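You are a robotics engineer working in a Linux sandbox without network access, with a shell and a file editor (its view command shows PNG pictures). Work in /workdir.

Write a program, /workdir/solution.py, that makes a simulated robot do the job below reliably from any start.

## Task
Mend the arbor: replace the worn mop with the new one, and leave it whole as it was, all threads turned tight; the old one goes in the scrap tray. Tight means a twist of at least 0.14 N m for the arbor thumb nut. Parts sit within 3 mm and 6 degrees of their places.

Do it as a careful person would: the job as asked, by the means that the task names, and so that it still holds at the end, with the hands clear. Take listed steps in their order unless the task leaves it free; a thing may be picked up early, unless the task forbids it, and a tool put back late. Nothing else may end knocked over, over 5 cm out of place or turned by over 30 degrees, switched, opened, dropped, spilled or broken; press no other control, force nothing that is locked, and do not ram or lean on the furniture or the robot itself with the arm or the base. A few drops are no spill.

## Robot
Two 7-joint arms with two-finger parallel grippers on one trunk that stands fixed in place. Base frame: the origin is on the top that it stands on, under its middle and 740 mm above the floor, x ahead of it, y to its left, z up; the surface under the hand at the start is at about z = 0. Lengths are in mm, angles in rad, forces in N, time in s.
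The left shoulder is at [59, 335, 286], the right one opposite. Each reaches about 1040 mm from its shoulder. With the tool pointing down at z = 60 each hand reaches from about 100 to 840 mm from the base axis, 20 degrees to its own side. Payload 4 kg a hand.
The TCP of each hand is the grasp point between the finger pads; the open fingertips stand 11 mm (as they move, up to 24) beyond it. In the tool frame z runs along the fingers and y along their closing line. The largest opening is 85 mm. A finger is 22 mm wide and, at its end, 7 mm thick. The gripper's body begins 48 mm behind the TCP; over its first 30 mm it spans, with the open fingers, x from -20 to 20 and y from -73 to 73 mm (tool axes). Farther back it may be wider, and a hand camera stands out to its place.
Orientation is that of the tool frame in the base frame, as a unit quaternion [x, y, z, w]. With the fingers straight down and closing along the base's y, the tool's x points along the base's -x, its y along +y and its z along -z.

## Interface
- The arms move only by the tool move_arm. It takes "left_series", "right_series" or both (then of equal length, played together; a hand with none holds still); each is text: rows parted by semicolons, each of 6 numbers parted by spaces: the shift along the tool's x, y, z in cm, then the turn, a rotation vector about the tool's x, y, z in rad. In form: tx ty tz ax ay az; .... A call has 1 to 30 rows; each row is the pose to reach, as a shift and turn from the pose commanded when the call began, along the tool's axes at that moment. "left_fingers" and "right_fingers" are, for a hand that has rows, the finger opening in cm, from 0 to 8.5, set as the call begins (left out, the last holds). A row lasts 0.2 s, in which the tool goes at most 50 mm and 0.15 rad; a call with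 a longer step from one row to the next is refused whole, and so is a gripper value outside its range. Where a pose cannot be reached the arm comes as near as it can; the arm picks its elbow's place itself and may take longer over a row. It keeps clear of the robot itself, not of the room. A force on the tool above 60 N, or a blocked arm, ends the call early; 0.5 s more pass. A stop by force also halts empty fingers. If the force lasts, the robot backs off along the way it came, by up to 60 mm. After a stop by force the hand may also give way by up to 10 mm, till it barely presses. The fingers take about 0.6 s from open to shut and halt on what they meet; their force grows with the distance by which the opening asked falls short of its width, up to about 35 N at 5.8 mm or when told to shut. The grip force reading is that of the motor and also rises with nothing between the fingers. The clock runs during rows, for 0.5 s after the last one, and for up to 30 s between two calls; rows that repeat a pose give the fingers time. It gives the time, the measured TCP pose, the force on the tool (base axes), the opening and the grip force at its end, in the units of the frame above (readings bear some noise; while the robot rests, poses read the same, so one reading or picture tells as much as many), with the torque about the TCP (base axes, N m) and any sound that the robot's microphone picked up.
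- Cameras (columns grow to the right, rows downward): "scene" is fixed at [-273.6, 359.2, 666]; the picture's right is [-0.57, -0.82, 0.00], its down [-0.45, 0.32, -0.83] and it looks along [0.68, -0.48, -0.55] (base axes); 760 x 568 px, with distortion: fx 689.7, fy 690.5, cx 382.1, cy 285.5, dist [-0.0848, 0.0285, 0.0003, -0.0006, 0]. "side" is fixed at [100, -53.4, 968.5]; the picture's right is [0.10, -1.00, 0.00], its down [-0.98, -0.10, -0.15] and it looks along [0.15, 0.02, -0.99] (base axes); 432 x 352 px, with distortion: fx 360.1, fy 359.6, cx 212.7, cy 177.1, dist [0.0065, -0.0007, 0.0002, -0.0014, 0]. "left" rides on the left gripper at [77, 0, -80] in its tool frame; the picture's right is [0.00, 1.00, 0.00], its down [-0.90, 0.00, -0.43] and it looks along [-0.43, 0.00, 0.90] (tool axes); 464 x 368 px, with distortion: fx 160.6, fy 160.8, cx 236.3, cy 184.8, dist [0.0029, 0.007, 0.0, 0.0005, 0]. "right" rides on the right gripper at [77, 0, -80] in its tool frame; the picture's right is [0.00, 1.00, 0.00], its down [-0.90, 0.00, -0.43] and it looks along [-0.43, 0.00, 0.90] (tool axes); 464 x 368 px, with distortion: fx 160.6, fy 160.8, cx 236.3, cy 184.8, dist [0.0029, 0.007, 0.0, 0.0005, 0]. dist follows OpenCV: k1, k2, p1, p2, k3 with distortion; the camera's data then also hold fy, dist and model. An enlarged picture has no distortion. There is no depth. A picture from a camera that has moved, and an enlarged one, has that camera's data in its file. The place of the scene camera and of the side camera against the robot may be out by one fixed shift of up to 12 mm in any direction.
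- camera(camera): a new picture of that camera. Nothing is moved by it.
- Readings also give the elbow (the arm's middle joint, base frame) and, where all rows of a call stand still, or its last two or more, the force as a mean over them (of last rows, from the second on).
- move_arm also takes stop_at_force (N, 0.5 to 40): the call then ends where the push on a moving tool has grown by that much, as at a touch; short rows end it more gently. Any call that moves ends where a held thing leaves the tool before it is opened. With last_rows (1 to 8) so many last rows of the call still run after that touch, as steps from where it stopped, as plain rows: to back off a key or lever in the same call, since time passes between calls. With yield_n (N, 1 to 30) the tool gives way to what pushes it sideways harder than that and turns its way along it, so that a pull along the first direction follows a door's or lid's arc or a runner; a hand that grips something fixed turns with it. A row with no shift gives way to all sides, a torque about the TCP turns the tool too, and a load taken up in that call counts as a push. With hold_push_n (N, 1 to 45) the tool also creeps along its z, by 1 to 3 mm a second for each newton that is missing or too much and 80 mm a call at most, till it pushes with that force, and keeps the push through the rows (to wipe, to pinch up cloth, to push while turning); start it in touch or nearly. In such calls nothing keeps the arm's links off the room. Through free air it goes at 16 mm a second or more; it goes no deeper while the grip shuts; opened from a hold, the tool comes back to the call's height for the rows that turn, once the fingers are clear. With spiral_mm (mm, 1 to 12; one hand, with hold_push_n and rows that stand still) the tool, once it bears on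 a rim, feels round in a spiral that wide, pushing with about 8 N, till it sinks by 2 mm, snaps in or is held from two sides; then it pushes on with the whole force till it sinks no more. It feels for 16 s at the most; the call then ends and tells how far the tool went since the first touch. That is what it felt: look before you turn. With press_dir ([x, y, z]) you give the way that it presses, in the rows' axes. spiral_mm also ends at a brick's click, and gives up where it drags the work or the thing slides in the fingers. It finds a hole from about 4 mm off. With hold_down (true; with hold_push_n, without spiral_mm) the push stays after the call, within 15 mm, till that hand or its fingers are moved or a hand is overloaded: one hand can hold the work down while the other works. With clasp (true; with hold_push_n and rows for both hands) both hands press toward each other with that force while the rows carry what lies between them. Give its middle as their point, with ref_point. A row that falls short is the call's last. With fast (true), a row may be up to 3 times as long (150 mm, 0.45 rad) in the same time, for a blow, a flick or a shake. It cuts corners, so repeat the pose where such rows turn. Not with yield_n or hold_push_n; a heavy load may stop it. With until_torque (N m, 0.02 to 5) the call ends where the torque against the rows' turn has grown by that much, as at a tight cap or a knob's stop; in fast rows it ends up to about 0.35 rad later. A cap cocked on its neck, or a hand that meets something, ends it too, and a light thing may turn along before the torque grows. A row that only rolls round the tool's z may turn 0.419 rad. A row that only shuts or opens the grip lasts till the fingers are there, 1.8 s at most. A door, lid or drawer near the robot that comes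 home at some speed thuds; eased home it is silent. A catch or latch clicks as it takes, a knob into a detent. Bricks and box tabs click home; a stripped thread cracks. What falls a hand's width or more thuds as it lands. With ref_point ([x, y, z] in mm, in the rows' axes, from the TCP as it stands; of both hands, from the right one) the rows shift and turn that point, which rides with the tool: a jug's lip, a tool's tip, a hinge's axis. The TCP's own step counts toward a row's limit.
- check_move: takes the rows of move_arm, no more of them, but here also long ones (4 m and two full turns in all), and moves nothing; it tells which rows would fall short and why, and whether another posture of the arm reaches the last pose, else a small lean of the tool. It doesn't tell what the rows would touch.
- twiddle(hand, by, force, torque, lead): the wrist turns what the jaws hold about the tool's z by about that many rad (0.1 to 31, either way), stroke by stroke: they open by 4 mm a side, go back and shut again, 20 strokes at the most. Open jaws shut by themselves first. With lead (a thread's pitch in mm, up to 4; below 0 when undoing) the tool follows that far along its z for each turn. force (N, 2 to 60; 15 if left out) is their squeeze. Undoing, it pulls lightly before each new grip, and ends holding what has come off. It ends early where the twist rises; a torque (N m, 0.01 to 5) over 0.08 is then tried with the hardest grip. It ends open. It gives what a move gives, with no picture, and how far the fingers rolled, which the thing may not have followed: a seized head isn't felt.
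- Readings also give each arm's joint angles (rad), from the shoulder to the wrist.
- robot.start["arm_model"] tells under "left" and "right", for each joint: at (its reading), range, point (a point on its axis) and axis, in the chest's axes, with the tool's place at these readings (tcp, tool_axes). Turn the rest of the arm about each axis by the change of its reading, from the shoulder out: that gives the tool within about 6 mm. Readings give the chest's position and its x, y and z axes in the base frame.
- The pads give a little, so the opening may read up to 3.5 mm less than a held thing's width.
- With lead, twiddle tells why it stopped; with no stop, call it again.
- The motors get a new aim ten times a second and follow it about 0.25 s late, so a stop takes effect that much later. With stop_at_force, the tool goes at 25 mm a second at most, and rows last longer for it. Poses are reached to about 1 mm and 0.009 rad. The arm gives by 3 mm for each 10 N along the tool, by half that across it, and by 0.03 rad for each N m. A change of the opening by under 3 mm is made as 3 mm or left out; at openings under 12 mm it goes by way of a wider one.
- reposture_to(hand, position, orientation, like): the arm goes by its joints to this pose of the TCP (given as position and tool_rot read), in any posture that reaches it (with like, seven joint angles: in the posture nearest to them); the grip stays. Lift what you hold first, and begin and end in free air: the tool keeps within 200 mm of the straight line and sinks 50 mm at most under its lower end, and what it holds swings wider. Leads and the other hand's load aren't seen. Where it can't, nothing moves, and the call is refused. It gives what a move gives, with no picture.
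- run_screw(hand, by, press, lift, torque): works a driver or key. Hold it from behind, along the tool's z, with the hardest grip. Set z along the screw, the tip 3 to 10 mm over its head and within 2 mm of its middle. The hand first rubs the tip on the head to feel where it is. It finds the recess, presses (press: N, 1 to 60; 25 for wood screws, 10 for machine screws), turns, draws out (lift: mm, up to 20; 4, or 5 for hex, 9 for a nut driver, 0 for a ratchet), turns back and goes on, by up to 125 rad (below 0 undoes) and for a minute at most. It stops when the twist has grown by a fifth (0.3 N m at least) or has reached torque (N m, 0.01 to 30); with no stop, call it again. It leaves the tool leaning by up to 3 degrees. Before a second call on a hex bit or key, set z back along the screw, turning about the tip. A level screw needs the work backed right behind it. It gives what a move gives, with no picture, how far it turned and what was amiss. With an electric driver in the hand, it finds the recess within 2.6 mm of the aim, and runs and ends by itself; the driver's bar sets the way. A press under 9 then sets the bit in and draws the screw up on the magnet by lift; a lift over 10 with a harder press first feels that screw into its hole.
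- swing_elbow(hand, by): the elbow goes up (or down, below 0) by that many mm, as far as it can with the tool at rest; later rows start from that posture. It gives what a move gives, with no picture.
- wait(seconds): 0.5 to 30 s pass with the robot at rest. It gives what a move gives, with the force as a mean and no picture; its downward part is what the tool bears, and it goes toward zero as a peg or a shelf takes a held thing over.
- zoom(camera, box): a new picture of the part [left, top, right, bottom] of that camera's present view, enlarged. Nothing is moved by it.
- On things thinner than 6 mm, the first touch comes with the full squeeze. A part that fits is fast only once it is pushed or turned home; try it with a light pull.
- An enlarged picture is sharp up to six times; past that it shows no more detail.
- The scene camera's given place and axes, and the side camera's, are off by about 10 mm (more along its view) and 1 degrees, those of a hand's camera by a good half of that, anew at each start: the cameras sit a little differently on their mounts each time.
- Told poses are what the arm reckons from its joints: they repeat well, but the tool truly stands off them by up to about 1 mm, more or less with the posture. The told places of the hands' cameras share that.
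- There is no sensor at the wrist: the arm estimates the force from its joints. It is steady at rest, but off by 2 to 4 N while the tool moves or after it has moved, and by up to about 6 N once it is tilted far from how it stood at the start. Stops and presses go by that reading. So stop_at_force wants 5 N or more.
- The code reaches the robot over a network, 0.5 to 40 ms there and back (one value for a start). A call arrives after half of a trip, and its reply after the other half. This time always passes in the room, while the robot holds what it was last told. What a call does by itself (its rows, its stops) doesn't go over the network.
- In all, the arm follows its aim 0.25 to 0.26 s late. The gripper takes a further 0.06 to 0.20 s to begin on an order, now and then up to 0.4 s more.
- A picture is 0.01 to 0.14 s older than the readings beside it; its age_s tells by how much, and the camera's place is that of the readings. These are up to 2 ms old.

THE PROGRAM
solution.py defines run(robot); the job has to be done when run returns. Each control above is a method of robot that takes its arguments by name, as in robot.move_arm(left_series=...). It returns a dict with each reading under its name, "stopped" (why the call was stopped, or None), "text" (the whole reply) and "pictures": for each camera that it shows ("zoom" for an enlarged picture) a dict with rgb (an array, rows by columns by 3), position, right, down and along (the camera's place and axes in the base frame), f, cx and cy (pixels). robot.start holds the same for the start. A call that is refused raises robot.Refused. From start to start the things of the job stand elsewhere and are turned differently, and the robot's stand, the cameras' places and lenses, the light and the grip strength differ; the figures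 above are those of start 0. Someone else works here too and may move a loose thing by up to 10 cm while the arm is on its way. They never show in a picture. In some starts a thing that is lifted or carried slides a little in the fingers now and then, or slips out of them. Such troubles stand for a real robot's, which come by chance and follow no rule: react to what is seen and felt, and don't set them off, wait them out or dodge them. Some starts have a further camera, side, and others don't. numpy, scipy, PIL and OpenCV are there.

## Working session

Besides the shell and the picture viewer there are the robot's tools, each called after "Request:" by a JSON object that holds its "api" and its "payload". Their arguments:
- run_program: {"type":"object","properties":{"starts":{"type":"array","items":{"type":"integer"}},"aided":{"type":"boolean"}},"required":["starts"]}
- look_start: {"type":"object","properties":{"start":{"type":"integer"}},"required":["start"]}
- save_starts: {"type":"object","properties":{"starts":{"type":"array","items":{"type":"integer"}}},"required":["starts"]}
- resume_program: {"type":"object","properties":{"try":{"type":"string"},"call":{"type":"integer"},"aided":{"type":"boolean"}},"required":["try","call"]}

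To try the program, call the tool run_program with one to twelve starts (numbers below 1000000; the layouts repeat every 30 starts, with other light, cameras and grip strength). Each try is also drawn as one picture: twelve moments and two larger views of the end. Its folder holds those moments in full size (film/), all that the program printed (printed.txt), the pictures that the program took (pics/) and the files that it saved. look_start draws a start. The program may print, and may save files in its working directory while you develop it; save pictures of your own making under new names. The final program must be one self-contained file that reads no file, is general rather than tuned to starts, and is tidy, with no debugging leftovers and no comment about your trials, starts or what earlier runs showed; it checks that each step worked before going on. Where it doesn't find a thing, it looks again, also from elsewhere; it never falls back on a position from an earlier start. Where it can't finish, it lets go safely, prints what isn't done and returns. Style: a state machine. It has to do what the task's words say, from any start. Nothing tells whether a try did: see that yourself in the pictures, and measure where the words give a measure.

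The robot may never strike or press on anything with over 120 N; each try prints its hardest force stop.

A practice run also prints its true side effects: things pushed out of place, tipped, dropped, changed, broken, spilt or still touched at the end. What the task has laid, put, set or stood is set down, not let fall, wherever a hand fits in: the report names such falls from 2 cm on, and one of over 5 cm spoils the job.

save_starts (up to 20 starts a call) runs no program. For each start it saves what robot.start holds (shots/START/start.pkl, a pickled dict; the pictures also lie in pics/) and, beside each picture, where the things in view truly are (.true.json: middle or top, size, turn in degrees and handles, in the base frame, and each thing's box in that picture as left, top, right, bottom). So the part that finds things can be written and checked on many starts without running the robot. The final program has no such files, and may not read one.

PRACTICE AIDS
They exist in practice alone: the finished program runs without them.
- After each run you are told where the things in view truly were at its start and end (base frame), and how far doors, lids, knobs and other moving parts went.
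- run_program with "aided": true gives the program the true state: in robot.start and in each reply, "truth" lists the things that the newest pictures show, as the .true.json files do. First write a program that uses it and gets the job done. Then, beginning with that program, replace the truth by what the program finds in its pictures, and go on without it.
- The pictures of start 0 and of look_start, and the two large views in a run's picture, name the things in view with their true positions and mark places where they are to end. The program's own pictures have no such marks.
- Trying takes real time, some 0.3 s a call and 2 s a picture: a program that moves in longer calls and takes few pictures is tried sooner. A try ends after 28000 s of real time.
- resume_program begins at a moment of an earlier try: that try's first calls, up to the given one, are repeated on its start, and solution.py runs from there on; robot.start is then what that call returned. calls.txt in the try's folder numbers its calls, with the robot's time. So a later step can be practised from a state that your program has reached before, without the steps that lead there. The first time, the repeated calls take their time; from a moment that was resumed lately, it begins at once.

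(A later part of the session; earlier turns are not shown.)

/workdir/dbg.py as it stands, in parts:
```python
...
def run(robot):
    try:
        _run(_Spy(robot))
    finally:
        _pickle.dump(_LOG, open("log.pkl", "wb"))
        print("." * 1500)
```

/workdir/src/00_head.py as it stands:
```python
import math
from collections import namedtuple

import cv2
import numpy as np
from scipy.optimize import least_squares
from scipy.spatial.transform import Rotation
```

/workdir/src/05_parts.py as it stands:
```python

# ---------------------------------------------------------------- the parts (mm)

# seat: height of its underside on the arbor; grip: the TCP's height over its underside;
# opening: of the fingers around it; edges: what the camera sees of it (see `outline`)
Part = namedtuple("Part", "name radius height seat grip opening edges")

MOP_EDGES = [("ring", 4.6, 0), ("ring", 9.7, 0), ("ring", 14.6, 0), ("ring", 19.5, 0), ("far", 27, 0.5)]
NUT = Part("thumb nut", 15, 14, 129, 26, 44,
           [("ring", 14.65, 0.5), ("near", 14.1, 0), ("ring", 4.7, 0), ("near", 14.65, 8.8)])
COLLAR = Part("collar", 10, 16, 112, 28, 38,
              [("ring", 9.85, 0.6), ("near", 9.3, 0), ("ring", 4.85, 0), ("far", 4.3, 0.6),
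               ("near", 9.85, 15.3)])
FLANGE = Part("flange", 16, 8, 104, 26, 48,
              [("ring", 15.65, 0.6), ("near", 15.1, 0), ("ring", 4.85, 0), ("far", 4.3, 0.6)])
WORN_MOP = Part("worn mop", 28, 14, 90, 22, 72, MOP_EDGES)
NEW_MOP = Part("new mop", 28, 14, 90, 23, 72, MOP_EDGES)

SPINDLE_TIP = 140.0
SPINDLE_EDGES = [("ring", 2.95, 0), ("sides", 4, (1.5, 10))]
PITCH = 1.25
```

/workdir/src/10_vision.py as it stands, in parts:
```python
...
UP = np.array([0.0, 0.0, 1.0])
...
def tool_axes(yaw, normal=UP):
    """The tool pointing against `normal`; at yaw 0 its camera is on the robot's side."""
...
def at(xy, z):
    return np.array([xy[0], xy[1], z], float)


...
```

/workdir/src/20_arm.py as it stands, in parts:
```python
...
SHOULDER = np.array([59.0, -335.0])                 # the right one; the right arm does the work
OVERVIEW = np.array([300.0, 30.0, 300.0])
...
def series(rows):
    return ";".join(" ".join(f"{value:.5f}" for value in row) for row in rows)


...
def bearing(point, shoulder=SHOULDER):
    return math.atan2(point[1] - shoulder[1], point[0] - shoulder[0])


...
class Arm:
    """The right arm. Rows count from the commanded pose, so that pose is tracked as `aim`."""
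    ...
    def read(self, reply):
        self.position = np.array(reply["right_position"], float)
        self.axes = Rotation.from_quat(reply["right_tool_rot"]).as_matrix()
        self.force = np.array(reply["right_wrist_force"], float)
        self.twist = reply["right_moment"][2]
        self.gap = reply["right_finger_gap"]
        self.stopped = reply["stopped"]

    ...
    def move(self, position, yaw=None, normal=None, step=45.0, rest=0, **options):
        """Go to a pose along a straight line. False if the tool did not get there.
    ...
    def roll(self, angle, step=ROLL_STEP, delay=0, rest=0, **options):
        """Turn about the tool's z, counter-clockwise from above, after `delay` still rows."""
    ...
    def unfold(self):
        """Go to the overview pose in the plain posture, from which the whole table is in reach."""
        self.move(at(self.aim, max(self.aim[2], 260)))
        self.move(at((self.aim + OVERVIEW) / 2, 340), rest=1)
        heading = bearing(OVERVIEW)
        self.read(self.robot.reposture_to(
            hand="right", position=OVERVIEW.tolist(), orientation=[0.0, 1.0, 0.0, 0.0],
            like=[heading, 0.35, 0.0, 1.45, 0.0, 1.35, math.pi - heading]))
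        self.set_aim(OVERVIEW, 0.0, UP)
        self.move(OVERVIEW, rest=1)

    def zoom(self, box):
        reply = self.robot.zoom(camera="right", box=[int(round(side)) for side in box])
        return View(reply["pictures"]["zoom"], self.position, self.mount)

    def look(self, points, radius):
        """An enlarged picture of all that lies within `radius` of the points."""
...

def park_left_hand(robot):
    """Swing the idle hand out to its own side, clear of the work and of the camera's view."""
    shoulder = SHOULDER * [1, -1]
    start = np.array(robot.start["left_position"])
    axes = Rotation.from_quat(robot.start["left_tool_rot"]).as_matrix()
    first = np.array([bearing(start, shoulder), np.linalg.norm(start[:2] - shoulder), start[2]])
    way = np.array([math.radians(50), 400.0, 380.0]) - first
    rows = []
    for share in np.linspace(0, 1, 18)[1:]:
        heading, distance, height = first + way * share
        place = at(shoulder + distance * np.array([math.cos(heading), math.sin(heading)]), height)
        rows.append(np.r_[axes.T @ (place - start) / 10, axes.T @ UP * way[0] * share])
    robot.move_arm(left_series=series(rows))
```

View /workdir/pics/a.png

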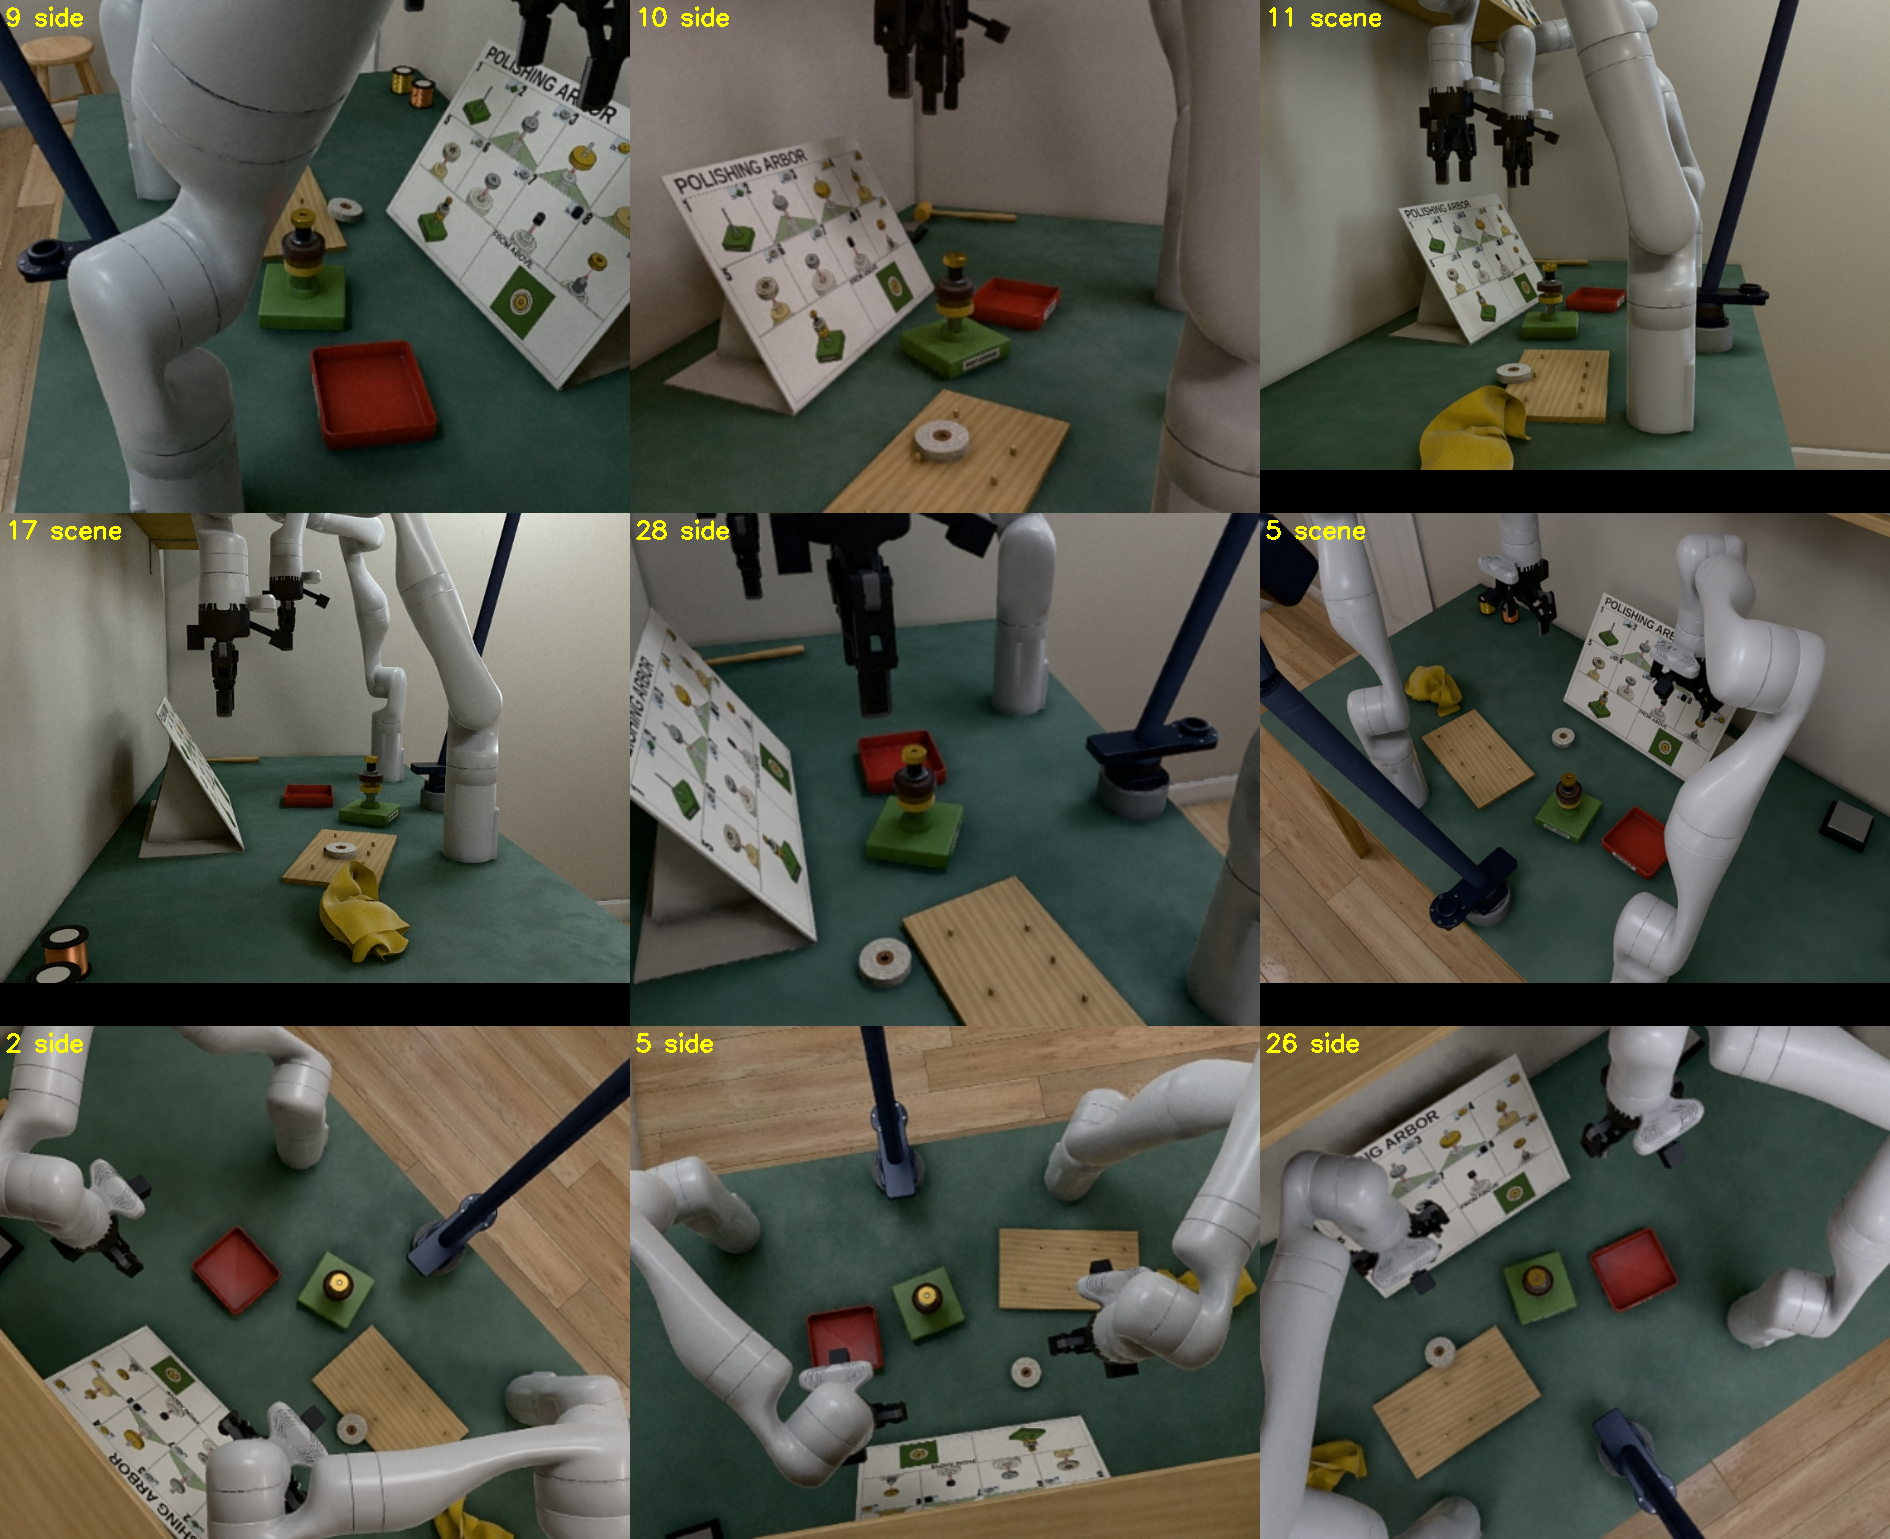

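```bash
cd /workdir; python3 - <<'E'
s=open('src/20_arm.py').read()
i=s.index('def park_left_hand')
s=s[:i]+'''def park_left_hand(robot):
    """Draw the idle hand back from under the shelf and out to its own side."""
    shoulder = SHOULDER * [1, -1]
    start = np.array(robot.start["left_position"])
    axes = Rotation.from_quat(robot.start["left_tool_rot"]).as_matrix()
    back = np.array([345.0, start[1], 290.0])
    places = np.vstack([np.linspace(start, back, 7)[1:], np.linspace(back, [320.0, 640.0, 290.0], 20)[1:]])
    robot.move_arm(left_series=series(
        np.r_[axes.T @ (place - start) / 10, axes.T @ UP * (bearing(place, shoulder) - bearing(start, shoulder))]
        for place in places))
'''
s=s.replace('''        self.move(at(self.aim, max(self.aim[2], 260)))
        self.move(at((self.aim + OVERVIEW) / 2, 340), rest=1)
''','''        self.move(at(self.aim, max(self.aim[2], 230)))
        self.move(OVERVIEW + [0, -60, 20], rest=1)
''')
open('src/20_arm.py','w').write(s)
s=open('dbg.py').read()
s=s.replace('print("." * 1500)','print(" " * 1500)')
open('dbg.py','w').write(s)
E
cat > gather.py <<'E'


def run(robot):
    park_left_hand(robot)
    arm = Arm(robot)
    arm.unfold()
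    J = lambda: print('   JOINTS', robot.last["right_joint angles"], robot.last["right_elbow"], robot.last["left_position"], robot.last["left_elbow"])
    J()
    arm.zoom([0, 0, 260, 210]); arm.zoom([204, 0, 464, 210])
    T = dict(_TRUTH)
    A = at(T["polishing arbor"]["centre"], 143)
    yaw = 0.0
    def stand(off, yaw):
        arm.move(A - tool_axes(yaw) @ np.array(off, float), yaw, UP, rest=1, opening=70)
    stand((0, 0, 90), yaw); arm.look(A, 55)
    for off in ((0, 70, 60), (60, 0, 60), (0, -70, 60), (0, 0, 45)):
        stand(off, yaw); arm.look(A, 28)
    for k in (1, 2, 3):
        arm.roll(-math.radians(90), rest=1); arm.look(A, 28)
    J()
    N = np.array(T["new mop"]["centre"])
    arm.move(at(N, 200), 0.0); arm.move(at(N, 100), rest=1); arm.look(N, 65)
    arm.move(at(N, 75), -1.5, rest=1); arm.look(N, 50)
    J()
    arm.move(at(N, 200))
E
cat src/00_head.py src/05_parts.py src/10_vision.py src/20_arm.py gather.py dbg.py > solution.py; python3 -c "import solution"
```

```text
(no output)
```

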